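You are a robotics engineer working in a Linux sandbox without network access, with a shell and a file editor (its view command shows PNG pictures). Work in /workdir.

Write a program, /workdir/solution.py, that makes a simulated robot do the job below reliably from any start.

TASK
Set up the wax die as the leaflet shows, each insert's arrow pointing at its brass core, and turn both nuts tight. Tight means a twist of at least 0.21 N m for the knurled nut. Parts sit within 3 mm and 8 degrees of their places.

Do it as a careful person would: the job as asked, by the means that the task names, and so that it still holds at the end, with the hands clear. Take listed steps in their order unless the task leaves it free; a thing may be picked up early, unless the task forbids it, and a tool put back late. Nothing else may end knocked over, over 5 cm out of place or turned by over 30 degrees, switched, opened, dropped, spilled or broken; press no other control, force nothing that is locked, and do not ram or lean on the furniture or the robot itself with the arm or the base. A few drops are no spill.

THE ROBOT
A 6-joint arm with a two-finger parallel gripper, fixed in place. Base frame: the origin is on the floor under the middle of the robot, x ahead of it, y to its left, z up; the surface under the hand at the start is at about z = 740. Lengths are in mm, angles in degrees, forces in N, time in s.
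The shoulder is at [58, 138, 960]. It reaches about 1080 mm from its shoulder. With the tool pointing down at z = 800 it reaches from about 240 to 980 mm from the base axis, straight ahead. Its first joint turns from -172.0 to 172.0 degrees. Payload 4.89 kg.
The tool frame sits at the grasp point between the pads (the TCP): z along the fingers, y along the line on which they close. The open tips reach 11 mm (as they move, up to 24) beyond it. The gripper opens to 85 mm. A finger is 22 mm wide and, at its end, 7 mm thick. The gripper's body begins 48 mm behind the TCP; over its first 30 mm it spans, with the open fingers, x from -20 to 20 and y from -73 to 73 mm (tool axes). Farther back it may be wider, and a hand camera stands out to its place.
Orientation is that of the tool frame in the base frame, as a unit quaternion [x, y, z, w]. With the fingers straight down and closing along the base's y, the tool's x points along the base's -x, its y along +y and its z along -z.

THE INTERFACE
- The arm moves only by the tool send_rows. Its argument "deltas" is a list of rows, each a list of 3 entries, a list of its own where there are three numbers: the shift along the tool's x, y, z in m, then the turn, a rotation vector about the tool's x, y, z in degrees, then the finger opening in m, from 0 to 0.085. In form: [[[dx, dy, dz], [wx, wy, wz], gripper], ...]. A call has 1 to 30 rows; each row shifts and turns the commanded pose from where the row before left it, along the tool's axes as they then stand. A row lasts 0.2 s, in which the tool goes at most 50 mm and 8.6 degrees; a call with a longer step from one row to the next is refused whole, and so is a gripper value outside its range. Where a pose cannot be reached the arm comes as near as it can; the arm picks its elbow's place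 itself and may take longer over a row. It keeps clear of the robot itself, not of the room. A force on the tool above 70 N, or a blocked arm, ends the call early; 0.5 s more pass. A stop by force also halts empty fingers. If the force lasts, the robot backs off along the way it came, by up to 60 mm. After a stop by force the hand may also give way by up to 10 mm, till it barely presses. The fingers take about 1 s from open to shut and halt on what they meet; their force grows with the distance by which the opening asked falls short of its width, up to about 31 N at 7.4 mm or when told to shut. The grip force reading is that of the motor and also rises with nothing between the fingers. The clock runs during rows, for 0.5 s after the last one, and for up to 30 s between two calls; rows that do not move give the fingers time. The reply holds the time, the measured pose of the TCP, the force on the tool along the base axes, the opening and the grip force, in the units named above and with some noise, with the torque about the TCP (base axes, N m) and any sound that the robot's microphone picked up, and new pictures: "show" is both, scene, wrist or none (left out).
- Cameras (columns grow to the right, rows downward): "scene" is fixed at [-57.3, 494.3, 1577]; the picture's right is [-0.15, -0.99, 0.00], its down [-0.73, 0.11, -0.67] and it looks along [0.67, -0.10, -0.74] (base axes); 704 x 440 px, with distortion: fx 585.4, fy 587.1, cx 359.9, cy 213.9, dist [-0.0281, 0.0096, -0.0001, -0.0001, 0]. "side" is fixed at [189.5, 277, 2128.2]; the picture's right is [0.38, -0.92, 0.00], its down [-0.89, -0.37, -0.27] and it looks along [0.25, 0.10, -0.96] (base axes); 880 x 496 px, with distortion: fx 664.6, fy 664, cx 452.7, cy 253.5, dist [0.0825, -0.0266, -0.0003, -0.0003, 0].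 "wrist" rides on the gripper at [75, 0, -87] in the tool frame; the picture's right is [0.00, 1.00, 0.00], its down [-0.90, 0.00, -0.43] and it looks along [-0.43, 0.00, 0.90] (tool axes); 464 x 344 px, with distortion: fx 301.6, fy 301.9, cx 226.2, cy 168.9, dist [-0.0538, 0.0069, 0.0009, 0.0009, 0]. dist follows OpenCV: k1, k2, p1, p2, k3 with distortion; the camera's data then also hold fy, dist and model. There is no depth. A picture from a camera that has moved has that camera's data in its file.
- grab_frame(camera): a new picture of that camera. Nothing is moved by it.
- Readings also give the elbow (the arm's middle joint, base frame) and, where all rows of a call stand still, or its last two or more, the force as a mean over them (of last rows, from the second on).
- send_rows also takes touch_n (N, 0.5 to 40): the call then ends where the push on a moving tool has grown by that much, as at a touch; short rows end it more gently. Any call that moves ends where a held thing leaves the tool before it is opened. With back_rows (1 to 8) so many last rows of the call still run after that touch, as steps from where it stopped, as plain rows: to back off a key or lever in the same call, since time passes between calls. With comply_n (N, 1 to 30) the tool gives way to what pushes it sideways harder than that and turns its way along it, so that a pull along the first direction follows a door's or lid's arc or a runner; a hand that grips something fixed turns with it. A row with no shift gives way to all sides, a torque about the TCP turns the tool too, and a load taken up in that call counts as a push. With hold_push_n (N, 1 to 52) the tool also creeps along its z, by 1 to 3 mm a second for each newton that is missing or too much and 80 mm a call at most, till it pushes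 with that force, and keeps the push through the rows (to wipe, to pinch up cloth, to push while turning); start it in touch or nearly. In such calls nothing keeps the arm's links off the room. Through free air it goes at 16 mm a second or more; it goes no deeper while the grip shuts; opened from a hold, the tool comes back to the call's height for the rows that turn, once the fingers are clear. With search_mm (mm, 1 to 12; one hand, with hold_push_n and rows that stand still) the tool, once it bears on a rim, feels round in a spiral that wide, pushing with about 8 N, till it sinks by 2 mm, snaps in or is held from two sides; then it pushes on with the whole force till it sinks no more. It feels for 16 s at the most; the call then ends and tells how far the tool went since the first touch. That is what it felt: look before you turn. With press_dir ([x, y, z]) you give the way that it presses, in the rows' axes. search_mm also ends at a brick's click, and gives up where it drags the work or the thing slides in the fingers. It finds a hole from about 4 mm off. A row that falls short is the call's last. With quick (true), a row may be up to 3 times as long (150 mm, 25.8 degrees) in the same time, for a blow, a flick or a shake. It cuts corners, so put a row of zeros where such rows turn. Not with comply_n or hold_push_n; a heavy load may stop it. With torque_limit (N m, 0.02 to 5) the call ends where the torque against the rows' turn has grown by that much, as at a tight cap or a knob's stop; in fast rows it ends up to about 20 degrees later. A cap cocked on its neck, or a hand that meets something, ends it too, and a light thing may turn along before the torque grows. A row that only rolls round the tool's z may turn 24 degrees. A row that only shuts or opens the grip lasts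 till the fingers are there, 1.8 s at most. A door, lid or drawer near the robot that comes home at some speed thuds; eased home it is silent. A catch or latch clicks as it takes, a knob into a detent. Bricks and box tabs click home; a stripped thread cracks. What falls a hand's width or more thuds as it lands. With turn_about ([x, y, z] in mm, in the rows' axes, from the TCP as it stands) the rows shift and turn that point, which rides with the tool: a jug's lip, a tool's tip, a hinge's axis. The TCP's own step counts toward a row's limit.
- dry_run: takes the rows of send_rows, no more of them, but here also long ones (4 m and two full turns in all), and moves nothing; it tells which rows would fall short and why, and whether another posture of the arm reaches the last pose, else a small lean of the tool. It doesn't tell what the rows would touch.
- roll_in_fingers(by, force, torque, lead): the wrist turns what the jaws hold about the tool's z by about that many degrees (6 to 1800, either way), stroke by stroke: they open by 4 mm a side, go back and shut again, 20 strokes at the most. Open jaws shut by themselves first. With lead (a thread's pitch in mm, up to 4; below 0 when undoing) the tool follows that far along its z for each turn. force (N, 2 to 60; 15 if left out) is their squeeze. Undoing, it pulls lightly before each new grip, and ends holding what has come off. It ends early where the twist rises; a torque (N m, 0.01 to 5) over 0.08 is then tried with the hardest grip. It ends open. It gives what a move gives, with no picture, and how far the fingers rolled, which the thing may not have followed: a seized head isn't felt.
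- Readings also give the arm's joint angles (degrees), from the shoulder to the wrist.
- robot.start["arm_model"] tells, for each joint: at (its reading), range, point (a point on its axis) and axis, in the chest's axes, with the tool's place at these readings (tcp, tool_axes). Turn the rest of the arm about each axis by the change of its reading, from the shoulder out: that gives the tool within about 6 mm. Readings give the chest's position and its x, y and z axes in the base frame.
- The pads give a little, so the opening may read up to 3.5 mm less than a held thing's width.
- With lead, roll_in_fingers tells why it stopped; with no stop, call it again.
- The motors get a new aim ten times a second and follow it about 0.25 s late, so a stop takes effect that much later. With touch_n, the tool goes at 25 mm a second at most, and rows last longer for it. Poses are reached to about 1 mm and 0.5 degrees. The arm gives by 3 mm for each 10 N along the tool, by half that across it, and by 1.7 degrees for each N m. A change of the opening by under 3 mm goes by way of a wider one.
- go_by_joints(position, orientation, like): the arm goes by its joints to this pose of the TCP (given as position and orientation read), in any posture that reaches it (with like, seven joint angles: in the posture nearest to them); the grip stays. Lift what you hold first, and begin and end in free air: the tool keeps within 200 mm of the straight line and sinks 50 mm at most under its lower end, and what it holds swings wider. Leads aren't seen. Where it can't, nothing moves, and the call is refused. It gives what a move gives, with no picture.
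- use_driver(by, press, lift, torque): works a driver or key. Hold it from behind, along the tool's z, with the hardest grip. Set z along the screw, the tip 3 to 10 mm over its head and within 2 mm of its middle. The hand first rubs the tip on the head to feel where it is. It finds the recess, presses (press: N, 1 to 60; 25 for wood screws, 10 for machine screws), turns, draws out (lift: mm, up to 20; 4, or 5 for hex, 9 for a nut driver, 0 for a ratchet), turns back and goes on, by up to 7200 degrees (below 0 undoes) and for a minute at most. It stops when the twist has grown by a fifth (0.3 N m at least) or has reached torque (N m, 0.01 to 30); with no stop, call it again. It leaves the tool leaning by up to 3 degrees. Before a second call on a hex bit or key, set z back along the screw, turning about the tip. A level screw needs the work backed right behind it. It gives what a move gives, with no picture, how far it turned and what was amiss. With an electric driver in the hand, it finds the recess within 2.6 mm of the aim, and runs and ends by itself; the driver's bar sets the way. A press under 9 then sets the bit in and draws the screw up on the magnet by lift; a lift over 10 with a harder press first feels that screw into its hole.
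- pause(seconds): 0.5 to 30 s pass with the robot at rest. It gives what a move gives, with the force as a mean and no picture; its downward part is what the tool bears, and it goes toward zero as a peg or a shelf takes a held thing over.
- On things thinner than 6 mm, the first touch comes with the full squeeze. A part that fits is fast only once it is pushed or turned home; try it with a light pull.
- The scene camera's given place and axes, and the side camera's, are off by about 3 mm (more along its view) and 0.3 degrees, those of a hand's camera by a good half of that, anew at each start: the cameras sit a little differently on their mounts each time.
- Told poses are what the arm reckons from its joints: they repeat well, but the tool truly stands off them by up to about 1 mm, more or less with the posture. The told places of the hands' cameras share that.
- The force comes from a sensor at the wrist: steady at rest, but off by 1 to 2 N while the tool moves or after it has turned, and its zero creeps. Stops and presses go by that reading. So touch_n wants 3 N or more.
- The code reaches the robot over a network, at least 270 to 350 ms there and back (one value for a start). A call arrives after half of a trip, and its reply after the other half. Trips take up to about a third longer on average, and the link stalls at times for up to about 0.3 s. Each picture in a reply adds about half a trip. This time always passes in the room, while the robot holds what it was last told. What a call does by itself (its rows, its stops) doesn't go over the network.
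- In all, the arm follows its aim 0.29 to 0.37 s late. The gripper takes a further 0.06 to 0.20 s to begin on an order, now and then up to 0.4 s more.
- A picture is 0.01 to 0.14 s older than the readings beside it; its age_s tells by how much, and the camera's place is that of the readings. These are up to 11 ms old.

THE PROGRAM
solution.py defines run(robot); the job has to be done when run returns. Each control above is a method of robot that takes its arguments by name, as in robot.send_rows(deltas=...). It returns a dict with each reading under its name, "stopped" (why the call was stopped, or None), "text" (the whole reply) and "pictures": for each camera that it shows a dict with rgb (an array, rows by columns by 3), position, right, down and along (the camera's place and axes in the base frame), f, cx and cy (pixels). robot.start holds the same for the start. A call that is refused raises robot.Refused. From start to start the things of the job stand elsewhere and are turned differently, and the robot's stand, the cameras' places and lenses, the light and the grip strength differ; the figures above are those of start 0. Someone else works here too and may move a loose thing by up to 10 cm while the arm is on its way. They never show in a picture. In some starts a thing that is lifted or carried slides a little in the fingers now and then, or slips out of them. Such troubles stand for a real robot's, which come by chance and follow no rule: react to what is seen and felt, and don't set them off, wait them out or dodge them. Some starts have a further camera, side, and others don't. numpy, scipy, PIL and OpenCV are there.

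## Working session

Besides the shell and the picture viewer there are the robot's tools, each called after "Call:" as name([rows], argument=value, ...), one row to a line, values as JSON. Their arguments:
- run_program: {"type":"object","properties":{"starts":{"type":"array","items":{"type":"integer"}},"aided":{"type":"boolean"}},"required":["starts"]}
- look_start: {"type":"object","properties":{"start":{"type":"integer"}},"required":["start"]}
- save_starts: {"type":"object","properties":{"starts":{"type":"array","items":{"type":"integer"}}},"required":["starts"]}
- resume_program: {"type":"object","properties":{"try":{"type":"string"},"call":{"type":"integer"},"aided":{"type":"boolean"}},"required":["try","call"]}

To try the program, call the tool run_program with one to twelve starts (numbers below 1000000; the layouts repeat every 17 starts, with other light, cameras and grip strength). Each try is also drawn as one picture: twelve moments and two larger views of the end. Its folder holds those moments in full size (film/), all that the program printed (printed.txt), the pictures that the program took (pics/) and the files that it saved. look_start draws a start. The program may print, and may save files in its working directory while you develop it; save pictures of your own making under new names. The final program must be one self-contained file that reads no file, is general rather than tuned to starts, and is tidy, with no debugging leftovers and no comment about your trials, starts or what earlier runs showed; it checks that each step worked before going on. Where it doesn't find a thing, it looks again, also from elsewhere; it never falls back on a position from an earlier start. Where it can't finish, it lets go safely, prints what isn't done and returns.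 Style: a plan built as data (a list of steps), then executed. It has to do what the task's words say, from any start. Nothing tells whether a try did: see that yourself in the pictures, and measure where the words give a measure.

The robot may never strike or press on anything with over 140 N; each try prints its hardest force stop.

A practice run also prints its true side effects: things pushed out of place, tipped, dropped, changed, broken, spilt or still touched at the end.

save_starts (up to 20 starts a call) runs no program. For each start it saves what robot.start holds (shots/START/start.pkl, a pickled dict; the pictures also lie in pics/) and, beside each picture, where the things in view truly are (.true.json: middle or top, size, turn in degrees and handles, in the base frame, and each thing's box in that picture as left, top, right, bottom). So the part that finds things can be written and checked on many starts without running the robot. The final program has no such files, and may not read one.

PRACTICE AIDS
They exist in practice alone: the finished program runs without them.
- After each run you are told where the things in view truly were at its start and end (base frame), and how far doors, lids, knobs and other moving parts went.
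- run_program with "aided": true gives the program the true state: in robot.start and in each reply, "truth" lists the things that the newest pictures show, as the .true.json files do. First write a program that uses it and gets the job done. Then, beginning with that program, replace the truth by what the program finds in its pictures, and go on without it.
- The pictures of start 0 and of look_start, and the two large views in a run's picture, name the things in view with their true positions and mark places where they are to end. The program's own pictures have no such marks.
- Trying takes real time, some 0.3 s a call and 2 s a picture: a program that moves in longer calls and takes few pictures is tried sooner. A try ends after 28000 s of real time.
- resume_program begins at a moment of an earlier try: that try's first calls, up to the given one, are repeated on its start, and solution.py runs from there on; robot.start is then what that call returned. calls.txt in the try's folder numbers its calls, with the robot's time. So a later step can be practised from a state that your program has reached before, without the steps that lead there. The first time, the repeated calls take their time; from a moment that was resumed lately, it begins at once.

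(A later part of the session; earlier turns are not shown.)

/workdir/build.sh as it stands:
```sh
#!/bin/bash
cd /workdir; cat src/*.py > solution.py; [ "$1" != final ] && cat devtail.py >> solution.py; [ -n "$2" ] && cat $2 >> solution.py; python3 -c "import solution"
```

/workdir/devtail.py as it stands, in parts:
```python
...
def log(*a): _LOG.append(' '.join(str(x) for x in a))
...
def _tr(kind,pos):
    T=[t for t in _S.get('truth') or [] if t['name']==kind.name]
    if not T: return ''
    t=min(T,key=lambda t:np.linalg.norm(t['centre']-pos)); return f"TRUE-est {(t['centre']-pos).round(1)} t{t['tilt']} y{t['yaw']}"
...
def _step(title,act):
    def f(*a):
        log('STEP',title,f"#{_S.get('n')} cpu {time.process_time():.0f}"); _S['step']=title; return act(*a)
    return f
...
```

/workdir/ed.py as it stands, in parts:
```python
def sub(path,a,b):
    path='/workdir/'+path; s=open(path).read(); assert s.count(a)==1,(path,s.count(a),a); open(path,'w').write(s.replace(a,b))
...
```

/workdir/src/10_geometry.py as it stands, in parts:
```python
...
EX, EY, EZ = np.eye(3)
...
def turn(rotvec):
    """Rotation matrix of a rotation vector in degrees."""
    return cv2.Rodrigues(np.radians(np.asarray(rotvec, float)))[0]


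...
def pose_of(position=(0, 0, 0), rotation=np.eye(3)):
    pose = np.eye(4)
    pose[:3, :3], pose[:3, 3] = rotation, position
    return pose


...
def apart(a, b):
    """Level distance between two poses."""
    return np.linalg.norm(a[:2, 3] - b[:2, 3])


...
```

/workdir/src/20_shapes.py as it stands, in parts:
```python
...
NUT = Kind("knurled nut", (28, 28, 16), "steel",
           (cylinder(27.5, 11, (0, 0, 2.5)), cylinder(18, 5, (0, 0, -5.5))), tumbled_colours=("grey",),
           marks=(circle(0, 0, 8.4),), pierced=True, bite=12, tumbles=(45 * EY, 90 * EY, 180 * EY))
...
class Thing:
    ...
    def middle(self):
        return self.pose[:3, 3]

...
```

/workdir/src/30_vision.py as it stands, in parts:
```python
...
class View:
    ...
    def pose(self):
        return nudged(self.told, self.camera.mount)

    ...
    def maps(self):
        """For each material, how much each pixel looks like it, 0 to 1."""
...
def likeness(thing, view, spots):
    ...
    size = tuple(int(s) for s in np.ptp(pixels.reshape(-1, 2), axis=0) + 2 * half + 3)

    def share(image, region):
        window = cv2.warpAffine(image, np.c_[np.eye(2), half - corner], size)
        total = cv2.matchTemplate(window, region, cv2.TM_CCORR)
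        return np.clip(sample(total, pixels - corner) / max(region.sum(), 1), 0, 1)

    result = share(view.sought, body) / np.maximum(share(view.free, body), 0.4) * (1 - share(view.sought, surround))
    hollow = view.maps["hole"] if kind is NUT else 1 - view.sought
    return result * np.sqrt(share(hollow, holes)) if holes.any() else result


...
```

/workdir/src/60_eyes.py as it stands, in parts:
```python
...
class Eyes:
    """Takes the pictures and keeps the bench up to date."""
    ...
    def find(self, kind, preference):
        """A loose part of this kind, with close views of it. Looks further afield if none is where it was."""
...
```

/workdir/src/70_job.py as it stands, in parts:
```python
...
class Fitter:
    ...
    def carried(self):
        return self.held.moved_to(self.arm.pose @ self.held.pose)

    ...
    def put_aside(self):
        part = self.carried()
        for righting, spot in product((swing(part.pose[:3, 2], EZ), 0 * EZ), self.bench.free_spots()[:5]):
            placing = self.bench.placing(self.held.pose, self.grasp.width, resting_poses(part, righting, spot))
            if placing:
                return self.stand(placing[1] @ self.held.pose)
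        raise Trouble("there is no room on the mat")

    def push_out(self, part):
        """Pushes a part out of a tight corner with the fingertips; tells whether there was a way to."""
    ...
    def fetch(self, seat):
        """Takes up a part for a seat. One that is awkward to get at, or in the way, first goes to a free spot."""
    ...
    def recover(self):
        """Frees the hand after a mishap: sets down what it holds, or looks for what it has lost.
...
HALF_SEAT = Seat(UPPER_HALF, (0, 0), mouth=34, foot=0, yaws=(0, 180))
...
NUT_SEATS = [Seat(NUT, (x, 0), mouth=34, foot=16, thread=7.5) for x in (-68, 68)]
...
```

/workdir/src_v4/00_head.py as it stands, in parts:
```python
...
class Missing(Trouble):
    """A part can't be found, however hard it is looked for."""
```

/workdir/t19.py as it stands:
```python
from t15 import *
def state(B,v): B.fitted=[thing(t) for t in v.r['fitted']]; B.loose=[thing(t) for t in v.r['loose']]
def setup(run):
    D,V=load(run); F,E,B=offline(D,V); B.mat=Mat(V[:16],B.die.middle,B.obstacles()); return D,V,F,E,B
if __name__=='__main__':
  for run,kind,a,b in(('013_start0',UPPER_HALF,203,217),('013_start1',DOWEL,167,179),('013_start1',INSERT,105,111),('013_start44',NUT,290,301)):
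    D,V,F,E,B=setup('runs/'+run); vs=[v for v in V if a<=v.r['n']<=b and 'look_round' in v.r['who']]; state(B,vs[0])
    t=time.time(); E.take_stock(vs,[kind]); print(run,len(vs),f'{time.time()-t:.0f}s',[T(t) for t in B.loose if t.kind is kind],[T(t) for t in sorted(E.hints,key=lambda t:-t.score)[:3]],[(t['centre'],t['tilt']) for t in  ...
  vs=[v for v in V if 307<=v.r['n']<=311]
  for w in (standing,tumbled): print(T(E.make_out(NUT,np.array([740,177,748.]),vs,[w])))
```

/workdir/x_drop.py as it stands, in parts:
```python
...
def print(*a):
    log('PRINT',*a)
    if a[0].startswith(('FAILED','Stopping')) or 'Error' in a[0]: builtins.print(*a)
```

```bash
cd /workdir && cat src/60_eyes.py; cat devtail.py; cat ed.py
```

```text
# ---------------------------------------------------------------- looking round

class Eyes:
    """Takes the pictures and keeps the bench up to date."""

    def __init__(self, robot, arm):
        self.robot = robot
        self.arm = arm
        self.wrist = Camera()
        self.mount = local(arm.pose, robot.start["pictures"]["wrist"]["position"])
        self.bench = None
        self.hints = []     # doubtful sightings of parts
        self.refuted = []   # sightings that a close look has not borne out during the present search

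    def snap(self):
        """A view from the hand camera, placed by the tool's pose so that the two agree."""
        picture = self.robot.grab_frame(camera="wrist")["pictures"]["wrist"]
        picture = dict(picture, position=apply(self.arm.pose, self.mount))
        fingers = hand_solids(self.arm.reading["opening"])[:6]
        return View(picture, self.wrist, [solid.at(self.arm.pose) for solid in fingers])

    def fixed_views(self):
        names = [name for name in self.robot.start["pictures"] if name != "wrist"]
        return [View(self.robot.grab_frame(camera=name)["pictures"][name], Camera()) for name in names]

    def look_from(self, hand):
        self.arm.opening = 85.0
        self.arm.move_freely(*self.bench.route(hand), still=2)
        return self.snap()

    def look_at(self, target, swerve=0.0, distance=165.0, slant=35.0):
        return self.look_from(self.bench.viewpoint(target, self.mount, self.bench.facing + swerve, distance, slant))

    def find_die(self):
        """Finds the die and the leaflet roughly, from the fixed cameras or else from high above."""
        views = [View(picture, Camera()) for picture in self.robot.start["pictures"].values()]
        for heading in (60, 30, 0, -30, None):
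            score, pose, view = max(((*find_pattern([v], DIE_PATTERN, range(0, 180, 5), (600, 200), 700), v)
                                     for v in views), key=lambda found: found[0])
            if score > 0.3:
                break
            if heading is None:
                raise Trouble("the lower die half is nowhere to be seen")
            height = max(self.arm.pose[2, 3], BENCH_Z + 340)
            self.arm.move_freely(shifted(self.arm.pose, (height - self.arm.pose[2, 3]) * EZ),
                                 pose_of(turn(heading * EZ) @ (600, 0, height), hand_rotation(heading)), still=2)
            views = self.fixed_views() + [self.snap()]
        if pose[:3, 1] @ self.arm.outward(pose[:3, 3]) < 0:
            pose = pose @ pose_of(rotation=turn(180 * EZ))
        self.bench = Bench(self.arm, Thing(DIE, shifted(pose, DIE.height / 2 * EZ)), pose @ pose_of(130 * EY))
        self.find_leaflet([view])

    def find_leaflet(self, views):
        die = self.bench.die.pose
        score, pose = find_pattern(views, LEAFLET_PATTERN, bearing(die[:3, 0]) + np.arange(-15, 16),
                                   apply(die, 160 * EY), 400)
        if score > 0.4 and apart(pose, die) < 350:
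            self.bench.leaflet = pose

    def calibrate(self):
        """Measures the die from all round, and with it how the hand camera sits on its mount."""
        bench = self.bench

        def view_from(along, height, swerve):
            place = apply(bench.die.pose, along * EX) * (1, 1, 0) + (BENCH_Z + height) * EZ
            return self.look_from(pose_of(place, hand_rotation(bench.facing + swerve)))

        views = [view_from(0, 200, 0)]
        _, pose = find_pattern(views, DIE_PATTERN, bench.facing + np.arange(-100, -79, 2), bench.die.middle, 200)
        bench.die = fit(Thing(DIE, shifted(pose, DIE.height / 2 * EZ)), views, (5, 5, 2, 0.1, 0.1, 3),
                        (6, 4, 2, 1), top_only=True)
        bench.die.pose[2, 3] = BENCH_Z + DIE.height / 2
        views += [view_from(*station) for station in
                  ((0, 180, 90), (0, 110, 90), (-45, 115, 0), (45, 115, 0), (0, 110, -90), (0, 130, -160))]
        rough = bench.die
        for offset in sorted(lattice(range(-8, 9, 4), range(-8, 9, 4), 0).reshape(-1, 3), key=np.linalg.norm):
            self.wrist.mount = np.r_[offset @ views[0].told[:3, :3], 0, 0, 0]
            bench.die = fit(rough.moved_to(shifted(rough.pose, offset)), views, (5, 5, 0.1, 0.15, 0.15, 3),
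                            (4, 3, 2, 1, 0.8), top_only=True, camera=self.wrist)
            if min(edge_support(bench.die, [view], top_only=True) for view in views) > 0.75:
                break
        else:
            raise Trouble("the lower die half could not be measured")
        face = bench.die.on_top(np.array(list(product(range(-60, 61, 5), range(-20, 21, 5)))))
        self.wrist.cast = np.median(np.vstack([view.read(view.tint(), face) for view in views]), 0)
        return views

    def survey(self, extra_views=(), shift=0.0):
        """Looks over the whole mat and notes every loose part and the clutter."""
        bench = self.bench
        stations = [(u, -190) for u in (400, 130, -140, -410)] + [(u, 50) for u in (-410, -230, -50, 130, 380)]
        views = []
        for u, v in stations:
            try:
                views.append(self.look_at(apply(bench.die.pose, (u + shift, v, -15)), shift / 3, 350, 20))
            except Trouble as trouble:
                print(f"Survey: {trouble}")
        views += extra_views
        self.find_leaflet(views)
        score, pose = find_pattern(views, BLOCK_PATTERN, range(0, 180, 4), bench.die.middle, 520)
        if score > 0.4:
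            block = Thing(BLOCK, shifted(pose, BLOCK.height / 2 * EZ))
            bench.block = fit(block, views, (5, 5, 0.3, 0.1, 0.1, 3), (5, 3, 2), top_only=True)
        bench.loose, bench.clutter, self.hints = [], [], []
        bench.mat = Mat(views, bench.die.middle, bench.obstacles())
        self.take_stock(views, [UPPER_HALF])
        self.take_stock(views, SMALL_PARTS)
        self.hints = [hint for hint in self.hints if bench.lacks(hint.kind)]
        for view in views:
            for place in self.on_mat(sightings(view.seeking("steel", ()), 30, 700, 8), view):
                if clearance(place[None], bench.obstacles()) > 3 and not hidden(
                        place[None], view.eye, [s.grown(4) for s in bench.obstacles()])[0]:
                    bench.clutter.append(cylinder(28, 16, place))

    def look_round(self, kind, *places):
        """Seeks a part about the place where it last was, or along the way on which it was lost."""
        targets = np.linspace(places[0], places[-1], int(np.linalg.norm(places[-1] - places[0]) / 130 + 1.7))
        targets[:, 2] = BENCH_Z + 15
        distance = 330 if len(places) == 1 else 260
        for part in self.bench.loose:
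            if part.kind is kind and SURE < part.score < PLAIN:     # it may not stand in for the one sought
                part.score = SURE
        self.take_stock([self.look_at(target, swerve, distance, 25) for swerve in (-70, 0, 70) for target in targets],
                        [kind])

    def on_mat(self, places, view):
        """Those of the places that lie on the mat and aren't pictures on the leaflet."""
        return [place for place in places if self.bench.mat.depth(place) > 0
                and clearance(np.linspace(place, view.eye, 40), self.bench.leaflet_solids()) > 0]

    def leads(self, kind, views):
        """Distinct places where something not yet known looks like a part of this kind."""
        a, b, c = sorted(kind.size)
        least = 0.3 * (b * c if kind is UPPER_HALF else a * b)
        places = []
        for rise, view in product((0, 45), views):
            for place in self.on_mat(sightings(view, least, 2.5 * b * c, 0.7 * kind.height + rise), view):
                borne = not rise or surface_under(place, self.bench.die.solids()) > BENCH_Z
                if borne and all(np.linalg.norm((place - other)[:2]) > 14 for other in places):
                    places.append(place)
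        return places

    def nooks(self, kind, _):
        """Places all over the broad things, against which a dark part may not stand out."""
        broad = [thing for thing in self.bench.scenery(kind) if thing.kind.hole_depth and kind.colour == "black"]
        pattern = lattice(range(-110, 111, 44), (-44, 0, 44)).reshape(-1, 2)
        return [place for thing in broad for place in thing.on_top(pattern)]

    def take_stock(self, views, kinds):
        """Notes the parts that the views show, the plainest first; doubtful ones become hints."""
        bench = self.bench
        for places, posed in ((self.leads, standing), (self.leads, tumbled), (self.nooks, standing),
                              (self.nooks, tumbled), (self.leads, askew)):
            found = []
            for kind, colour in [(k, colour) for k in filter(bench.lacks, kinds) for colour in colours_of(k, posed)]:
                scenery = bench.scenery(None)
                fresh = [view.seeking(colour, scenery) for view in views]
                for place in places(kind, fresh):
                    seen = [new for view, new in zip(views, fresh) if view.covers(place)]
                    seen = sorted(seen, key=lambda view: -view.scale(place))[:3]
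                    found += posed(kind, place, seen, scenery) if seen else []
            for part in sorted(found, key=lambda part: -part.score):
                rivals = [other for other in bench.loose if other.score > min(part.score - 0.1, SURE)]
                if bench.mat.depth(part.middle) < 10 or part.overlaps(bench.fitted + rivals + self.refuted):
                    continue
                if part.score > BELIEVED and bench.lacks(part.kind):
                    bench.note(part)
                elif part.score > 0.15:
                    self.hints.append(part)

    def make_out(self, kind, place, views, ways):
        """The likeliest pose of a part near a place; an odder way of resting has to be plainly better."""
        scenery = self.bench.scenery(kind)
        best = Thing(kind, pose_of(place))
        for posed in ways:
            if best.score < PLAIN:
                sets = [[view.seeking(colour, scenery) for view in views] for colour in colours_of(kind, posed)]
                found = best_scored([best] + [part for fresh in sets for part in posed(kind, place, fresh, scenery)])
                if found.score < SURE:
                    starts = [found.moved_to(shifted(found.pose, 2.5 * way)) for way in (EX, -EX, EY, -EY)]
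                    found = best_scored([found] + [refined(start, fresh, scenery, (3, 3, 0.5, 1, 1, 3))
                                                   for start, fresh in product(starts, sets)])
                best = found if found.score > best.score + 0.04 else best
        return best

    def inspect(self, guess):
        """Looks closely at a part from several sides. Gives it as it is now, or None, and the views."""
        bench, kind = self.bench, guess.kind
        distance = 215 if kind is UPPER_HALF else 165
        views = [self.look_at(guess.middle, swerve, distance) for swerve in (-45, 45)]
        found = self.make_out(kind, guess.middle, views, (standing, tumbled, askew))
        if found.score > 0.12 and (found.score < PLAIN or found.tilt > 3):
            place = (found if found.score > BELIEVED else guess).middle
            views += [self.look_at(place, swerve, distance, slant=15) for swerve in (95, 0, -95)]
            found = self.make_out(kind, place, views, (standing, tumbled, askew))
        bench.loose = [part for part in bench.loose if part is not guess]
        in_the_open = clearance(found.middle[None], solids_of(bench.scenery(kind))) > 25
        if found.score < BELIEVED + 0.08 * in_the_open or found.overlaps(bench.fitted):
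            return None, views
        bench.note(found)
        return found, views

    def find(self, kind, preference):
        """A loose part of this kind, with close views of it. Looks further afield if none is where it was."""
        for shift in (0, 90, -90, 45, None):
            for _ in range(6):
                guesses = sorted((part for part in self.bench.loose if part.kind is kind), key=preference)
                guesses += sorted((part for part in self.hints if part.kind is kind), key=lambda part: -part.score)
                guess = next((part for part in guesses if not part.overlaps(self.refuted)), None)
                if guess is None:
                    break
                found, views = self.inspect(guess)
                if found:
                    self.refuted = []
                    return found, views
                self.refuted.append(guess)
                if guess.score > SURE:
                    print(f"The {kind.name} isn't where it was; looking round")
                    self.look_round(kind, guess.middle)
            if shift is not None:
                print(f"No {kind.name} in sight; looking over the whole bench")
                self.refuted = [] if shift < 0 else self.refuted
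                self.survey(shift=shift)
        raise Missing(f"no loose {kind.name} is to be seen")


# ---- DEV
import pickle,time,traceback,builtins
np.set_printoptions(suppress=True,precision=2,linewidth=220)
_LOG=[];_REC=[];_S={}
def log(*a): _LOG.append(' '.join(str(x) for x in a))
def print(*a): log('PRINT',*a); builtins.print(*a)
def _t(th): return f"{th.kind.name.split()[-1]}{th.middle.round(1)} t{th.tilt:.1f} y{bearing(th.pose[:3,0]):.1f} s{th.score:.2f}"
def _p(P): return f"{P[:3,3].round(2)} r{rotvec_of(P[:3,:3]).round(1)}"
class _Robot:
    def __init__(s,r): s.r=r; s.start=r.start; s.Refused=r.Refused; s.n=0
    def __getattr__(s,name):
        def f(**kw):
            r=getattr(s.r,name)(**kw); s.n+=1; _S['n']=s.n
            if name=='grab_frame': _S['truth']=r.get('truth'); return r
            extra=[l for l in r['text'].split('\n') if l.split(':')[0] not in('time','position','orientation','ft_force','mean force','ft_torque','opening','finger_force','joint angles','elbow',"joints allow a turn about the tool's z of",'chest position','chest axes')]
            o={k:v for k,v in kw.items() if k!='deltas'}
            log('   ' if o or extra else '     .',f"#{s.n} t{r['time']}",name[:4],o,r['position'],'F',r.get('mean force') or r['ft_force'],'M',r['ft_torque'],'o',r['opening'],r['finger_force'],' | '.join(extra).replace("the force on the tool changed by as much as was asked; the commanded pose now lies on the row's line, as far along as the tool got",'touch'))
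            return r
        return f
def _wrap(cls,name,after=None,before=None):
    g=getattr(cls,name,None)
    if g is None: return
    def f(self,*a,**k):
        b=before(self,*a) if before else None
        r=g(self,*a,**k)
        if after: after(self,r,b,*a)
        return r
    setattr(cls,name,f)
def _dump(th): return None if th is None else (th.kind.name,th.pose.copy(),th.sunk,th.score)
def _snap(self,v,b):
    F=_S['F'];B=self.bench
    _REC.append(dict(n=_S['n'],rgb=cv2.imencode('.png',v.rgb)[1],told=v.told,focus=v.focus,centre=v.centre,dist=v.distortion,tool=self.arm.pose,opening=self.arm.reading['opening'],held=_dump(F.held),truth=_S.get('truth'),who=[f.name for f in traceback.extract_stack() if f.name!='f'][-8:-1],fitted=[_dump(t) for t in B.fitted] if B else [],loose=[_dump(t) for t in B.loose] if B else []))
_wrap(Eyes,'snap',_snap)
_wrap(Eyes,'calibrate',lambda s,r,b:log('CALIB',_t(s.bench.die),s.wrist.mount,s.wrist.cast,edge_support(s.bench.die,r,top_only=True).round(2)))
def _stock(s): return '; '.join(_t(t) for t in s.bench.loose)+' hints '+'; '.join(_t(t) for t in sorted(s.hints,key=lambda t:-t.score)[:3])+f' ({len(s.hints)}) clutter {len(s.bench.clutter)}'
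_wrap(Eyes,'survey',lambda s,r,b,*a:log('SURVEY',f'{time.process_time()-b:.0f}s',_stock(s)),lambda s,*a:time.process_time())
_wrap(Eyes,'look_round',lambda s,r,b,k,p,*_:log('ROUND',f"#{_S['n']}",k.name,p.round(),'; '.join(_t(t) for t in s.bench.loose if t.kind is k),'TRUE',[(t['centre'],t['tilt']) for t in _S.get('truth') or [] if t['name']==k.name]))
_wrap(Eyes,'inspect',lambda s,r,b,g:log(' inspect',f"#{_S['n']}",_t(g),'->',r[0] and _t(r[0]),_tr(g.kind,(r[0] or g).middle)))
def _tr(kind,pos):
    T=[t for t in _S.get('truth') or [] if t['name']==kind.name]
    if not T: return ''
    t=min(T,key=lambda t:np.linalg.norm(t['centre']-pos)); return f"TRUE-est {(t['centre']-pos).round(1)} t{t['tilt']} y{t['yaw']}"
_wrap(Fitter,'pick_up',None,lambda s,g,v:log(' pick','yaw/lean',*[np.round(x) for x in yaw_and_lean(g.hand[:3,:3])],f'w{g.width} o{g.opening} gap{g.gap:.1f} cost{g.cost:.1f}','STAGE' if g.stand is not None else ''))
_wrap(Fitter,'look_at_held',lambda s,r,b,*a:log(' held',f"#{_S['n']}",s.held.middle,'change',s.held.middle-b[:3,3],rotvec_of(s.held.pose[:3,:3]@b[:3,:3].T),f's{s.held.score:.2f}',_tr(s.held.kind,s.carried().middle)),lambda s,*a:s.held.pose.copy())
_wrap(Fitter,'let_go',None,lambda s,*a:s.held and log(' let go: foot in die',local(s.bench.die.pose,apply(s.carried().pose,-s.held.kind.height/2*EZ))-15*EZ))
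_wrap(Fitter,'seated',lambda s,r,b,st,*a:log(' seated',r and f'{local(s.homes(st)[0],r.middle).round(1)} s{r.score:.2f}',_tr(st.kind,s.homes(st)[0][:3,3])))
_wrap(Fitter,'wrench',lambda s,r,b,*a:log(f' wrench {r:.2f}'))
def _step(title,act):
    def f(*a):
        log('STEP',title,f"#{_S.get('n')} cpu {time.process_time():.0f}"); _S['step']=title; return act(*a)
    return f
PLAN=[(t,_step(t,a),*r) for t,a,*r in PLAN]
_wrap(Fitter,'__init__',lambda s,*a:_S.update(F=s))
_run=run
def run(robot):
    t=time.time()
    try: _run(_Robot(robot))
    except Exception: print(traceback.format_exc()[-700:])
    finally:
        open('log.txt','w').write('\n'.join(_LOG)+'\n'); E=_S['F'].eyes;B=E.bench
        pickle.dump(dict(rec=_REC,mount=E.wrist.mount,cast=E.wrist.cast,die=B and B.die.pose,block=B and B.block and B.block.pose,leaflet=B and B.leaflet,start={k:v for k,v in robot.start.items()}),open('rec.pkl','wb'))
        builtins.print(f'real {time.time()-t:.0f} cpu {time.process_time():.0f}')
_wrap(Bench,'shove',lambda s,r,b,p:log(' shove',r and (local(s.die.pose,r[0][:3,3]).round(),(r[1]@s.die.pose[:3,:3]).round())))
def sub(path,a,b):
    path='/workdir/'+path; s=open(path).read(); assert s.count(a)==1,(path,s.count(a),a); open(path,'w').write(s.replace(a,b))
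def between(path,a,b,new):
    path='/workdir/'+path; s=open(path).read(); i=s.index(a); j=s.index(b,i) if b else len(s); open(path,'w').write(s[:i]+new+s[j:])
G,S,V,A,B,E,J=['src/'+n for n in('10_geometry.py','20_shapes.py','30_vision.py','40_arm.py','50_bench.py','60_eyes.py','70_job.py')]
```

```bash
cd /workdir && cat src/70_job.py
```

```text
# ---------------------------------------------------------------- handling the parts

TIGHT = 0.21                # N m
WELL_TIGHT = 0.3
THREAD_PITCH = 1.25


@dataclass(frozen=True)
class Seat:
    """Where a part belongs. Heights count from the face of the lower die half."""
    kind: Kind
    place: tuple            # along and across the die
    mouth: float            # height at which the part's foot begins to engage
    foot: float             # height of its foot when it is home
    sunk: float = 0.0       # length of it that is then hidden
    thread: float = 0.0     # length of the last stretch, over which it has to be screwed
    yaws: tuple = tuple(range(0, 360, 10))


class Fitter:
    """Carries out the steps of the plan."""

    def __init__(self, robot):
        self.robot = robot
        self.arm = Arm(robot)
        self.eyes = Eyes(robot, self.arm)
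        self.held = None    # the part in the hand, posed in the tool frame
        self.grasp = None   # how it was taken

    @property
    def bench(self):
        return self.eyes.bench

    def homes(self, seat):
        """The poses in which a part sits properly in its seat."""
        die = self.bench.die.pose
        if seat.kind is BUSH:
            half = next(part for part in self.bench.fitted if part.kind is UPPER_HALF)
            die = shifted(die, (half.middle - die[:3, 3]) * (1, 1, 0))
        middle = (*seat.place, DIE.height / 2 + seat.foot + seat.kind.height / 2)
        return [die @ pose_of(middle, turn(yaw * EZ)) for yaw in seat.yaws]

    def carried(self):
        return self.held.moved_to(self.arm.pose @ self.held.pose)

    def hand_over(self, pose, height):
        """The hand pose that holds the part some way above a pose."""
        return shifted(pose, height * EZ) @ inv(self.held.pose)

    def has_hold(self, width):
        return -4.5 < self.arm.reading["opening"] - width < 2.5

    def check_grip(self):
        if not self.has_hold(self.grasp.width):
            raise Trouble(f"the {self.held.kind.name} isn't in the fingers as it should be")

    def carry_to(self, hand):
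        self.arm.move_freely(*self.bench.route(hand, self.held.skin(10)), pace=30, still=2)
        self.check_grip()

    def let_go(self):
        """Opens the fingers a little and takes them straight up, clear of everything on the mat."""
        arm = self.arm
        if arm.opening == 0:
            arm.grip(arm.reading["opening"] + 6, still=4)
        self.held = None
        lowest = apply(arm.pose, hand_points(round(arm.opening)))[:, 2].min()
        if lowest < CRUISE_Z:
            arm.move(shifted(arm.pose, (CRUISE_Z - lowest) * EZ), pace=6, still=0)

    def free_spot(self):
        """A spot on the mat that a fresh look shows to be empty."""
        taken = []
        for spot in self.bench.free_spots():
            if len(taken) < 8 and all(np.linalg.norm(spot - other) > 70 for other in taken):
                view = self.eyes.look_at(spot, distance=220, slant=20)
                if (view.read(view.maps["mat"], spot + Solid((90, 90, 0)).skin(3)) > 0.3).mean() > 0.985:
                    return spot
                taken.append(spot)
        raise Trouble("there is no free spot on the mat")

    def pick_up(self, grasp, views):
        arm, bench, part = self.arm, self.bench, grasp.part
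        top = max(solid.corners()[:, 2].max() for solid in part.solids())
        above = shifted(grasp.hand, (top + 12 - apply(grasp.hand, hand_points(grasp.width))[:, 2].min()) * EZ)
        arm.opening = grasp.opening
        arm.move_freely(*bench.route(shifted(above, 15 * EZ)), still=3)
        others = solids_of(bench.scenery(part.kind))
        if edge_support(part, [self.eyes.snap()], others) < 0.45 * edge_support(part, views, others):
            raise Trouble(f"the {part.kind.name} has moved")
        arm.move_freely(above, pace=5, still=0, touch_n=6)
        arm.settle(above, 20 * EZ)
        close_to_floor = grasp.gap < 2.5
        if arm.lower(arm.pose[2, 3] - grasp.hand[2, 3] - 4 * close_to_floor, 3, 5):
            raise Trouble(f"the fingers met something on the way down to the {part.kind.name}")
        if close_to_floor and arm.lower(4 + grasp.gap + 3, 0.5, 3):
            arm.lift(1)
        arm.grip(0, still=4)
        self.held, self.grasp = Thing(part.kind, inv(arm.pose) @ part.pose), grasp
        self.held.pose[1, 3] = 0
        bench.forget(part)
        self.check_grip()
        arm.lift(part.sunk + 6, 4)

    def look_at_held(self):
        """Measures anew how the part hangs between the pads; it may have slid."""
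        view, hand, part = self.eyes.snap(), self.arm.pose, self.carried()
        pads = apply(hand, 18 * EZ)

        def trial(sag, aside, tip):
            slide = pose_of(pads - sag * EZ + aside * hand[:3, 0], turn(tip * hand[:3, 1])) @ pose_of(-pads)
            seen = fit(part.moved_to(slide @ part.pose), [view], (0.6, 0.25, 1.2, 0.3, 1, 0.3), (2, 1.2, 0.8),
                       axes=hand[:3, :3])
            seen.score = edge_support(seen, [view]) - sag / 60 - abs(aside) / 25 - abs(tip) / 100
            return seen

        sags = range(0, 11, 2)
        best = best_scored(trial(sag, 0, 0) for sag in sags)
        if best.score < 0.6:
            best = best_scored(trial(*slide) for slide in product(sags, (0, -3, 3), (0, -7, 7, -14, 14)))
        self.held = best.moved_to(inv(hand) @ best.pose)

    def stand(self, pose):
        """Sets the held part down on the mat in the given pose."""
        on_end = self.held.kind is UPPER_HALF and 60 < angle(pose[:3, 2], EZ) < 90
        if on_end:
            pose = shifted(pose, pose[:3, 2] * (70, 70, 0))
        self.carry_to(self.hand_over(pose, 16))
        self.arm.lower(24, 0.8, 3)
        self.check_grip()
        self.bench.note(Thing(self.held.kind, self.lay_flat() if on_end else pose, score=1.0))
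        self.let_go()

    def lay_flat(self):
        """Swings the held part down about its lowest edge, so that it pivots between the pads; gives its pose."""
        hand, part = self.arm.pose, self.carried()
        edge = min(part.solids()[0].corners(), key=lambda corner: corner[2])
        pads = apply(hand, 12 * EZ)
        swings = [pose_of(edge, turn(share * swing(part.pose[:3, 2], EZ))) @ pose_of(-edge)
                  for share in np.linspace(0.1, 1, 10)]
        self.arm.move(*(shifted(hand, apply(way, pads) - pads) for way in swings), pace=5, touch_n=20)
        return swings[-1] @ part.pose

    def put_aside(self):
        part = self.carried()
        for righting, spot in product((swing(part.pose[:3, 2], EZ), 0 * EZ), self.bench.free_spots()[:5]):
            placing = self.bench.placing(self.held.pose, self.grasp.width, resting_poses(part, righting, spot))
            if placing:
                return self.stand(placing[1] @ self.held.pose)
        raise Trouble("there is no room on the mat")

    def push_out(self, part):
        """Pushes a part out of a tight corner with the fingertips; tells whether there was a way to."""
        arm, shove = self.arm, self.bench.shove(part)
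        if shove:
            hand, shift = shove
            arm.opening = 0.0
            arm.move_freely(*self.bench.route(shifted(hand, 45 * EZ)), still=4)
            arm.settle(shifted(hand, 45 * EZ), 20 * EZ)
            if not arm.lower(45, 3, 5):
                arm.move(shifted(arm.pose, shift), pace=3, touch_n=10)
                self.bench.forget(part)
                self.bench.note(part.moved_to(shifted(part.pose, arm.pose[:3, 3] - hand[:3, 3])))
                arm.move(shifted(arm.pose, -2 * unit(shift)))
            arm.lift(45)
        return bool(shove)

    def fetch(self, seat):
        """Takes up a part for a seat. One that is awkward to get at, or in the way, first goes to a free spot."""
        bench, homes = self.bench, self.homes(seat)

        def urgency(part):
            on_die = clearance(part.middle[None], bench.die.solids()) < 20
            return -part.score - on_die - (bench.direct_grasp(part, homes) is not None) / 4

        for _ in range(9):
            part, views = self.eyes.find(seat.kind, urgency)
            grasp = bench.direct_grasp(part, homes) or bench.staging_grasp(part, self.free_spot())
            if grasp is None and self.push_out(part):
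                continue
            for neighbour in list(bench.loose):
                if grasp is None and neighbour is not part and apart(neighbour.pose, part.pose) < 70:
                    neighbour, views = self.eyes.inspect(neighbour)
                    grasp = neighbour and bench.staging_grasp(neighbour, self.free_spot())
            if grasp is None:
                raise Trouble(f"the {seat.kind.name} can't be gripped where it is")
            self.pick_up(grasp, views)
            if grasp.stand is None:
                return
            self.stand(grasp.stand)
        raise Trouble(f"the {seat.kind.name} won't stand upright")

    def engage(self, seat):
        """Lowers the held part into its seat, or as far as its thread."""
        arm = self.arm
        placing = self.bench.placing(self.held.pose, self.grasp.width, self.homes(seat), least=-1.5)
        if placing is None:
            raise Trouble(f"there is no room for the fingers at the seat of the {seat.kind.name}")
        home, travel = placing[1] @ self.held.pose, seat.mouth - seat.foot

        def proud():
            self.check_grip()
            return self.carried().middle[2] - home[2, 3] - seat.thread

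        for search in (2, 3, 4):
            self.carry_to(self.hand_over(home, travel + 16))
            height = arm.pose[2, 3]
            self.look_at_held()
            arm.settle(self.hand_over(home, travel + 6), apply(self.held.pose, -seat.kind.height / 2 * EZ))
            arm.lower(proud() + 6, 1.0, 6)
            if proud() > 5:
                arm.move(still=10, hold_push_n=9, search_mm=search)
            if proud() < 5:
                return
            arm.lift(height - arm.pose[2, 3], 4)
        raise Trouble(f"the {seat.kind.name} won't go in")

    def run_down(self, degrees):
        """Spins the nut between the fingers down its stud, by an angle or until it bears."""
        arm, self.held = self.arm, None
        while degrees > 20:
            arm.reading = self.robot.roll_in_fingers(by=min(degrees, 1800), force=25, torque=TIGHT, lead=THREAD_PITCH)
            arm.opening = arm.reading["opening"]
            degrees -= max(arm.reading["fingers rolled"], 200)
            if arm.reading["stopped"]:
                return

    def seated(self, seat):
        """The part as a fresh look shows it in its seat, or None."""
        home = self.homes(seat)[0]
        expected = Thing(seat.kind, home, seat.sunk)
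        others = self.bench.die.solids() + [solid for part in self.bench.fitted for solid in part.solids()
                                            if part.kind is not seat.kind or apart(part.pose, home) > 5]
        for swerves in ((-40, 40), (-75, 0, 75)):
            views = [self.eyes.look_at(home[:3, 3], swerve, 190, 28) for swerve in swerves]
            trials = [fit(expected.moved_to(shifted(home, rise * EZ)), views, (1, 1, 4, 1, 1, 2), (4, 3, 2, 1), others)
                      for rise in {0, seat.thread}]
            for trial in trials:
                trial.score = edge_support(trial, views, others) + top_colour(trial, views) / 4
            part = best_scored(trials)
            if seat.kind is INSERT:
                part = with_arrow(part, views)
            error = inv(home) @ part.pose
            error[2, 3] -= np.clip(error[2, 3], 0, seat.thread)
            if part.score > 0.7 and np.linalg.norm(error[:3, 3]) < 2.5 and np.linalg.norm(rotvec_of(error[:3, :3])) < 6:
                return part
            if part.score < 0.5:
                break
        return None

    def recover(self):
        """Frees the hand after a mishap: sets down what it holds, or looks for what it has lost.

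        Tells whether a lost part has been found again.
        """
        if self.held:
            self.arm.move(still=5)
            if self.has_hold(self.grasp.width):
                try:
                    self.put_aside()
                except Trouble as trouble:
                    print(f"While setting it aside, {trouble}")
        lost = self.held and self.carried()
        self.let_go()
        if lost:
            self.eyes.look_round(lost.kind, self.grasp.part.middle, lost.middle)
        return bool(lost) and not self.bench.lacks(lost.kind)

    def get_ready(self):
        self.eyes.find_die()
        self.eyes.survey(self.eyes.calibrate())

    def fit_part(self, seat):
        """Brings a part into its seat and sees that it is there."""
        setbacks = 0
        for _ in range(14):
            try:
                self.fetch(seat)
                self.engage(seat)
                if seat.thread:
                    self.run_down(360 * seat.thread / THREAD_PITCH)
                self.let_go()
                setbacks += 1
            except Missing:
                raise
            except Trouble as trouble:
                print(f"Trying again: {trouble}")
                setbacks += not self.recover()
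            part = self.seated(seat)
            if part:
                self.bench.note_fitted(part)
                return
            if setbacks == 2:
                setbacks = 0
                self.eyes.survey()
        raise Trouble(f"the {seat.kind.name} could not be fitted")

    def wrench(self, nut):
        """One stroke on a nut with the hardest grip; gives the highest twist that it bore.

        The wrist's reading drifts as the hand turns, so it is first taken empty at both ends of the stroke.
        """
        arm, stroke, step = self.arm, 72, 3
        place = nut.middle + (NUT.height / 2 - 10 + tip_reach(NUT.size[0])) * EZ
        start, end = (pose_of(place, hand_rotation(self.bench.facing + side * stroke / 2)) for side in (1, -1))
        arm.opening = NUT.size[0] + 10
        if apart(arm.pose, nut.pose) > 3 or arm.pose[2, 3] > place[2] + 10:
            arm.move_freely(*self.bench.route(shifted(end, 25 * EZ)), still=3)
            arm.move_freely(end, pace=3, still=0, touch_n=6)
        empty = []
        for hand in (end, start):
            arm.move_freely(hand)
            empty.append(np.mean([arm.roll(0) for _ in range(2)]))
        arm.settle(start)
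        arm.grip(0, still=4)
        twists, highest = [0.0], 0.0
        for drift in np.linspace(empty[1], empty[0], stroke // step + 1)[1:]:
            if highest >= WELL_TIGHT or not self.has_hold(NUT.size[0]):
                break
            twists.append(arm.roll(step) - drift)
            highest = max(highest, np.mean(twists[-2:]))
        arm.grip(NUT.size[0] + 10, still=4)
        return highest

    def tighten(self, seat):
        """Turns a nut until it is well tight, or until it is tight and the pads can give it no more."""
        home = self.homes(seat)[0]
        nut = min(self.bench.fitted, key=lambda part: apart(part.pose, home))
        twists = []
        for _ in range(14):
            twists.append(self.wrench(nut))
            if twists[-1] >= WELL_TIGHT or sum(twist >= TIGHT for twist in twists) >= 4:
                break
            if twists[-1] < 0.08:
                self.run_down(360)
                nut.pose[2, 3] = max(home[2, 3], nut.middle[2] - THREAD_PITCH)
        self.let_go()
        if max(twists) < TIGHT:
            raise Trouble(f"the nut took only {max(twists):.2f} N m")
        print(f"Nut tightened to {max(twists):.2f} N m")

    def check_over(self, *seats):
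        for seat in seats:
            part = self.seated(seat)
            if part is None or part.middle[2] > self.homes(seat)[0][2, 3] + 2.5:
                raise Trouble(f"a {seat.kind.name} is not seen in its place")

    def withdraw(self):
        """Leaves the hand empty, open and well above the bench."""
        self.recover()
        self.arm.opening = 85.0
        if self.bench:
            rest = apply(self.bench.die.pose, (0, -200, 250))
            self.arm.move_freely(*self.bench.route(pose_of(rest, hand_rotation(self.bench.facing))))


# ---------------------------------------------------------------- the plan

CORE_SEATS = [Seat(CORE, (x, 0), mouth=0, foot=-14, sunk=14) for x in (-25, 25)]
INSERT_SEATS = [Seat(INSERT, (-25, -18.25), mouth=0, foot=-14, sunk=14, yaws=(0,)),
                Seat(INSERT, (25, 18.25), mouth=0, foot=-14, sunk=14, yaws=(180,))]
DOWEL_SEATS = [Seat(DOWEL, place, mouth=0, foot=-14, sunk=14) for place in ((-47, 16), (47, -16))]
HALF_SEAT = Seat(UPPER_HALF, (0, 0), mouth=34, foot=0, yaws=(0, 180))
BUSH_SEAT = Seat(BUSH, (0, 0), mouth=16, foot=4, sunk=12)
NUT_SEATS = [Seat(NUT, (x, 0), mouth=34, foot=16, thread=7.5) for x in (-68, 68)]

PLAN = [
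    ("measure the die and find the parts", Fitter.get_ready),
    ("fit the first ring core", Fitter.fit_part, CORE_SEATS[0]),
    ("fit the second ring core", Fitter.fit_part, CORE_SEATS[1]),
    ("fit the first head insert", Fitter.fit_part, INSERT_SEATS[0]),
    ("fit the second head insert", Fitter.fit_part, INSERT_SEATS[1]),
    ("fit the first guide dowel", Fitter.fit_part, DOWEL_SEATS[0]),
    ("fit the second guide dowel", Fitter.fit_part, DOWEL_SEATS[1]),
    ("fit the upper die half", Fitter.fit_part, HALF_SEAT),
    ("fit the nozzle bush", Fitter.fit_part, BUSH_SEAT),
    ("screw on the first nut", Fitter.fit_part, NUT_SEATS[0]),
    ("screw on the second nut", Fitter.fit_part, NUT_SEATS[1]),
    ("turn the first nut tight", Fitter.tighten, NUT_SEATS[0]),
    ("turn the second nut tight", Fitter.tighten, NUT_SEATS[1]),
    ("check the finished die", Fitter.check_over, HALF_SEAT, BUSH_SEAT, *NUT_SEATS),
]


def run(robot):
    fitter = Fitter(robot)
    for index, (_, action, *seats) in enumerate(PLAN):
        try:
            action(fitter, *seats)
        except (Trouble, robot.Refused) as trouble:
            print(f"Stopping: {trouble}. Not done: {'; '.join(title for title, *_ in PLAN[index:])}.")
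            break
    else:
        print("The wax die is set up and both nuts are tight.")
    try:
        fitter.withdraw()
    except (Trouble, robot.Refused) as trouble:
        print(f"The hand could not be taken away: {trouble}")
```

```bash
cd /workdir && cp -r src src_v5 && cat > e31.py <<'E'
from ed import *
sub(V,'''    hollow = view.maps["hole"] if kind is NUT else 1 - view.sought
''','''    hollow = np.maximum(view.maps["hole"], 0 if kind is NUT else 1 - view.sought)
''')
E
python3 e31.py && ./build.sh && cat t31.py && cat x_flip.py && (time python3 t31.py 018_start66:half:0:630)
```

```text
# replay inspections: python3 t31.py run:kind[:from[:to]]
from t19 import *
import re
for a in sys.argv[1:]:
    run,only,lo,hi=(a.split(':')+['','',''])[:4]; D,V,F,E,B=setup('runs/'+run); prev=0
    for l in open(f'runs/{run}/log.txt'):
        if not l.startswith(' inspect'): continue
        n=int(re.search(r'#(\d+)',l).group(1)); vs=[v for v in V if 'inspect' in v.r['who'] and prev<v.r['n']<=n]; prev=n
        name,p=re.search(r'#\d+ (\w+)\[(.*?)\]',l).groups(); kind=[k for k in KINDS.values() if k.name.endswith(name)][0]
        if only not in name or not int(lo or 0)<=n<=int(hi or 9999): continue
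        state(B,vs[0]); t=time.time(); f=E.make_out(kind,np.array(p.split(),float),vs,(standing,tumbled,askew))
        tr=min([t for t in vs[0].r['truth'] if t['name']==kind.name] or [dict(centre=[0,0,0],tilt=0)],key=lambda t:np.linalg.norm(t['centre']-f.middle))
        print(run[-7:],n,len(vs),T(f),f'{time.time()-t:.0f}s err',(tr['centre']-f.middle).round(1),tr['tilt'],f'e{edge_support(f,vs,solids_of(B.scenery(kind))):.2f}','was',re.findall(r'None|s\d\.\d+',l.split('->')[1])[0],flush=True)
        for v in vs: v.__dict__.pop('maps',None)


# ---- DEV flip experiment
def _survey2(self,extra_views=(),shift=0.0,_s=Eyes.survey):
    if extra_views: return _s(self,extra_views,shift)
    raise Missing('dev: no survey')
Eyes.survey=_survey2
def _insp(self,g,_i=Eyes.inspect):
    f,v=_i(self,g)
    if f and _S['flip']>0:
        _S['flip']-=1; f.pose=f.pose@pose_of(rotation=turn(180*EX)); log('PRETEND')
    return f,v
Eyes.inspect=_insp
def _play(F,seat):
    _S['flip']=2; c=[p for p in F.bench.loose if p.kind is seat.kind]; c.sort(key=lambda p:p.sunk-clearance(p.middle[None],F.bench.obstacles(p),200))
    F.bench.loose.remove(c[1]); F.bench.fitted.append(c[1])
    for k in range(4):
        try: F.fetch(seat); F.robot.grab_frame(camera='wrist'); log('RESULT fetched',_tr(seat.kind,F.carried().middle)); return F.put_aside()
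        except Trouble as t: print('Trying again',t); F.recover()
PLAN=PLAN[:1]+[(s.kind.name,_step(s.kind.name,_play),s) for s in (NUT_SEATS[0],INSERT_SEATS[0])]
def print(*a):
    log('PRINT',*a)
    if str(a[0]).startswith(('FAILED','Stopping')) or 'Error' in str(a[0]): builtins.print(*a)
start66 520 2 half[597.7 386.9 748.3] t0 s1.02 3s err [ 0.3  0.1 -0.3] 0 e0.98 was s1.02
start66 571 5 half[693.9 452.6 760.8] t31 s1.03 186s err [ 0.1 -0.6  0.2] 32 e0.99 was s0.93
start66 583 5 half[693.8 452.5 761. ] t31 s1.05 139s err [ 0.2 -0.5 -0. ] 32 e0.99 was s0.95
start66 626 5 half[659.8 415.3 748.1] t180 s1.07 16s err [ 0.2 -0.3 -0.1] 180 e0.98 was s0.56
real	5m50.227s
user	5m26.957s
sys	0m13.200s
```

```bash
cd /workdir && cat > x_half.py <<'E'


# ---- DEV half turn-over and push experiment
def _survey2(self,extra_views=(),shift=0.0,_s=Eyes.survey):
    if extra_views: return _s(self,extra_views,shift)
    raise Missing('dev: no survey')
Eyes.survey=_survey2
_S['flip']=0
def _insp(self,g,_i=Eyes.inspect):
    f,v=_i(self,g)
    if f and _S['flip']>0:
        _S['flip']-=1; f.pose=f.pose@pose_of(rotation=turn(180*EX)); log('PRETEND')
    return f,v
Eyes.inspect=_insp
def _play(F,seat):
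    _S['flip']=1
    for k in range(4):
        try: F.fetch(seat); F.robot.grab_frame(camera='wrist'); log('RESULT fetched',_tr(seat.kind,F.carried().middle)); return F.put_aside()
        except Missing: raise
        except Trouble as t: print('Trying again',t); F.recover()
def _push(F,seat):
    part,_=F.eyes.find(seat.kind,lambda p:p.middle[2])
    log('RESULT push',F.push_out(part)); F.eyes.find(seat.kind,lambda p:apart(p.pose,part.pose))
PLAN=PLAN[:1]+[('half',_step('half',_play),HALF_SEAT),('push',_step('push',_push),NUT_SEATS[0])]
E
./build.sh dev x_half.py; cat lg
```

```text
#!/bin/bash
for r in "$@"; do echo "== $r"; grep -v '^    ' /workdir/runs/$r/log.txt | sed 's/ y-\?[0-9][0-9.]*//g; s/  */ /g; s/ t0\.[0-4]//g; s/\.0\b//g' | cut -c1-${W:-190} | grep -v '^ held\|^ let go\|^ seated None\|^CALIB\|^STEP\|cost0\.[0-9] $\|cost0 $' | tail -n +3 ; done
```

Call:
run_program(starts=[67,70,73], aided=true)

```text
start 67: the program ran to its end; ended at 271 s after 85 calls; force stops 0; side effects: none; picture: runs/019_start67/film.png
truly, at the start (base frame, mm): ring core middle [729.0, 691.0, 757.0], turned 40.0 degrees; guide dowel middle [477.0, 531.0, 756.0], turned 38.0 degrees; head insert middle [579.0, 615.0, 756.0], turned -140.0 degrees; ring core middle [698.0, 540.0, 763.0], turned -43.0 degrees; guide dowel middle [749.0, 462.0, 756.0], turned 142.0 degrees; head insert middle [661.0, 501.0, 762.0], turned 47.0 degrees; upper die half middle [907.0, 207.0, 748.0], turned 38.0 degrees; nozzle bush middle [822.0, 246.0, 760.0], turned 41.0 degrees; knurled nut middle [946.0, 38.0, 748.0], turned -83.0 degrees; knurled nut middle [1021.0, 214.0, 748.0], turned -149.0 degrees; cast ribbed ring middle [433.0, 538.0, 744.0], turned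 -132.0 degrees; cast oval ring middle [404.0, 593.0, 746.0], turned -86.0 degrees; cast signet ring middle [476.0, 581.0, 743.0], turned 14.0 degrees; broken ring middle [447.0, 636.0, 744.0], turned 143.0 degrees; cast oval ring middle [517.0, 621.0, 746.0], turned -123.0 degrees; broken ring middle [393.0, 664.0, 744.0], turned 148.0 degrees
truly, at the end (base frame, mm): ring core middle [729.0, 691.0, 757.0], turned 40.0 degrees; guide dowel middle [477.0, 531.0, 756.0], turned 38.0 degrees; head insert middle [579.0, 615.0, 756.0], turned -140.0 degrees; ring core middle [698.0, 540.0, 763.0], turned -43.0 degrees; guide dowel middle [749.0, 462.0, 756.0], turned 142.0 degrees; head insert middle [661.0, 501.0, 762.0], turned 47.0 degrees; upper die half middle [653.0, 173.0, 748.0], turned 38.0 degrees; nozzle bush middle [822.0, 246.0, 760.0], turned 41.0 degrees; knurled nut middle [946.0, 38.0, 748.0], turned -83.0 degrees; knurled nut middle [1021.0, 214.0, 748.0], turned -149.0 degrees; parts block middle [625.0, 502.0, 749.0], turned -43.0 degrees
The wax die is set up and both nuts are tight.
real 334 cpu 147

start 70: the program ran to its end; ended at 354 s after 87 calls; force stops 0; side effects: none; picture: runs/019_start70/film.png
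truly, at the start (base frame, mm): ring core middle [601.0, 657.0, 757.0], turned 38.0 degrees; guide dowel middle [822.0, 356.0, 756.0], turned 6.0 degrees; head insert middle [585.0, 559.0, 762.0], turned 45.0 degrees; ring core middle [661.0, 559.0, 763.0], turned -45.0 degrees; guide dowel middle [720.0, 462.0, 756.0], turned 138.0 degrees; head insert middle [613.0, 449.0, 756.0], turned 52.0 degrees; upper die half middle [697.0, 152.0, 748.0], turned -142.0 degrees; nozzle bush middle [412.0, 437.0, 752.0], turned 113.0 degrees; knurled nut middle [823.0, 202.0, 748.0], turned -14.0 degrees; knurled nut middle [879.0, 246.0, 748.0], turned -17.0 degrees; cast ribbed ring middle [398.0, 573.0, 744.0], turned -132.0 degrees; parts block middle [587.0, 523.0, 749.0], turned -45.0 degrees
truly, at the end (base frame, mm): ring core middle [601.0, 657.0, 757.0], turned 38.0 degrees; guide dowel middle [822.0, 356.0, 756.0], turned 6.0 degrees; head insert middle [585.0, 559.0, 762.0], turned 45.0 degrees; ring core middle [661.0, 559.0, 763.0], turned -45.0 degrees; guide dowel middle [720.0, 462.0, 756.0], turned 138.0 degrees; head insert middle [613.0, 449.0, 756.0], turned 52.0 degrees; upper die half middle [715.0, 145.0, 748.0], turned -109.0 degrees; nozzle bush middle [412.0, 437.0, 752.0], turned 113.0 degrees; knurled nut middle [823.0, 202.0, 748.0], turned -14.0 degrees; knurled nut middle [879.0, 246.0, 748.0], turned -17.0 degrees; parts block middle [587.0, 523.0, 749.0], turned -45.0 degrees
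The upper die half isn't where it was; looking round
No upper die half in sight; looking over the whole bench
Stopping: dev: no survey. Not done: half; push.
real 440 cpu 203

start 73: the program ran to its end; ended at 219 s after 58 calls; force stops 0; side effects: none; picture: runs/019_start73/film.png
truly, at the start (base frame, mm): ring core middle [451.0, 759.0, 757.0], turned 87.0 degrees; guide dowel middle [514.0, 350.0, 756.0], turned -147.0 degrees; head insert middle [530.0, 428.0, 756.0], turned -119.0 degrees; ring core middle [613.0, 600.0, 757.0], turned -86.0 degrees; guide dowel middle [543.0, 524.0, 764.0], turned 86.0 degrees; head insert middle [643.0, 579.0, 756.0], turned 23.0 degrees; upper die half middle [827.0, 211.0, 748.0], turned 43.0 degrees; nozzle bush middle [429.0, 403.0, 752.0], turned -61.0 degrees; knurled nut middle [636.0, 309.0, 748.0], turned -163.0 degrees; knurled nut middle [885.0, 361.0, 748.0], turned -159.0 degrees
truly, at the end (base frame, mm): ring core middle [451.0, 759.0, 757.0], turned 87.0 degrees; guide dowel middle [514.0, 350.0, 756.0], turned -147.0 degrees; head insert middle [530.0, 428.0, 756.0], turned -119.0 degrees; ring core middle [613.0, 600.0, 757.0], turned -86.0 degrees; guide dowel middle [543.0, 524.0, 764.0], turned 86.0 degrees; head insert middle [643.0, 579.0, 756.0], turned 23.0 degrees; upper die half middle [788.0, 153.0, 748.0], turned 42.0 degrees; nozzle bush middle [429.0, 403.0, 752.0], turned -61.0 degrees; knurled nut middle [636.0, 309.0, 748.0], turned -163.0 degrees; knurled nut middle [885.0, 361.0, 748.0], turned -159.0 degrees; parts block middle [481.0, 629.0, 749.0], turned -45.0 degrees
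Trying again the upper die half has moved
The upper die half isn't where it was; looking round
No upper die half in sight; looking over the whole bench
Stopping: dev: no survey. Not done: half; push.
real 310 cpu 148
```

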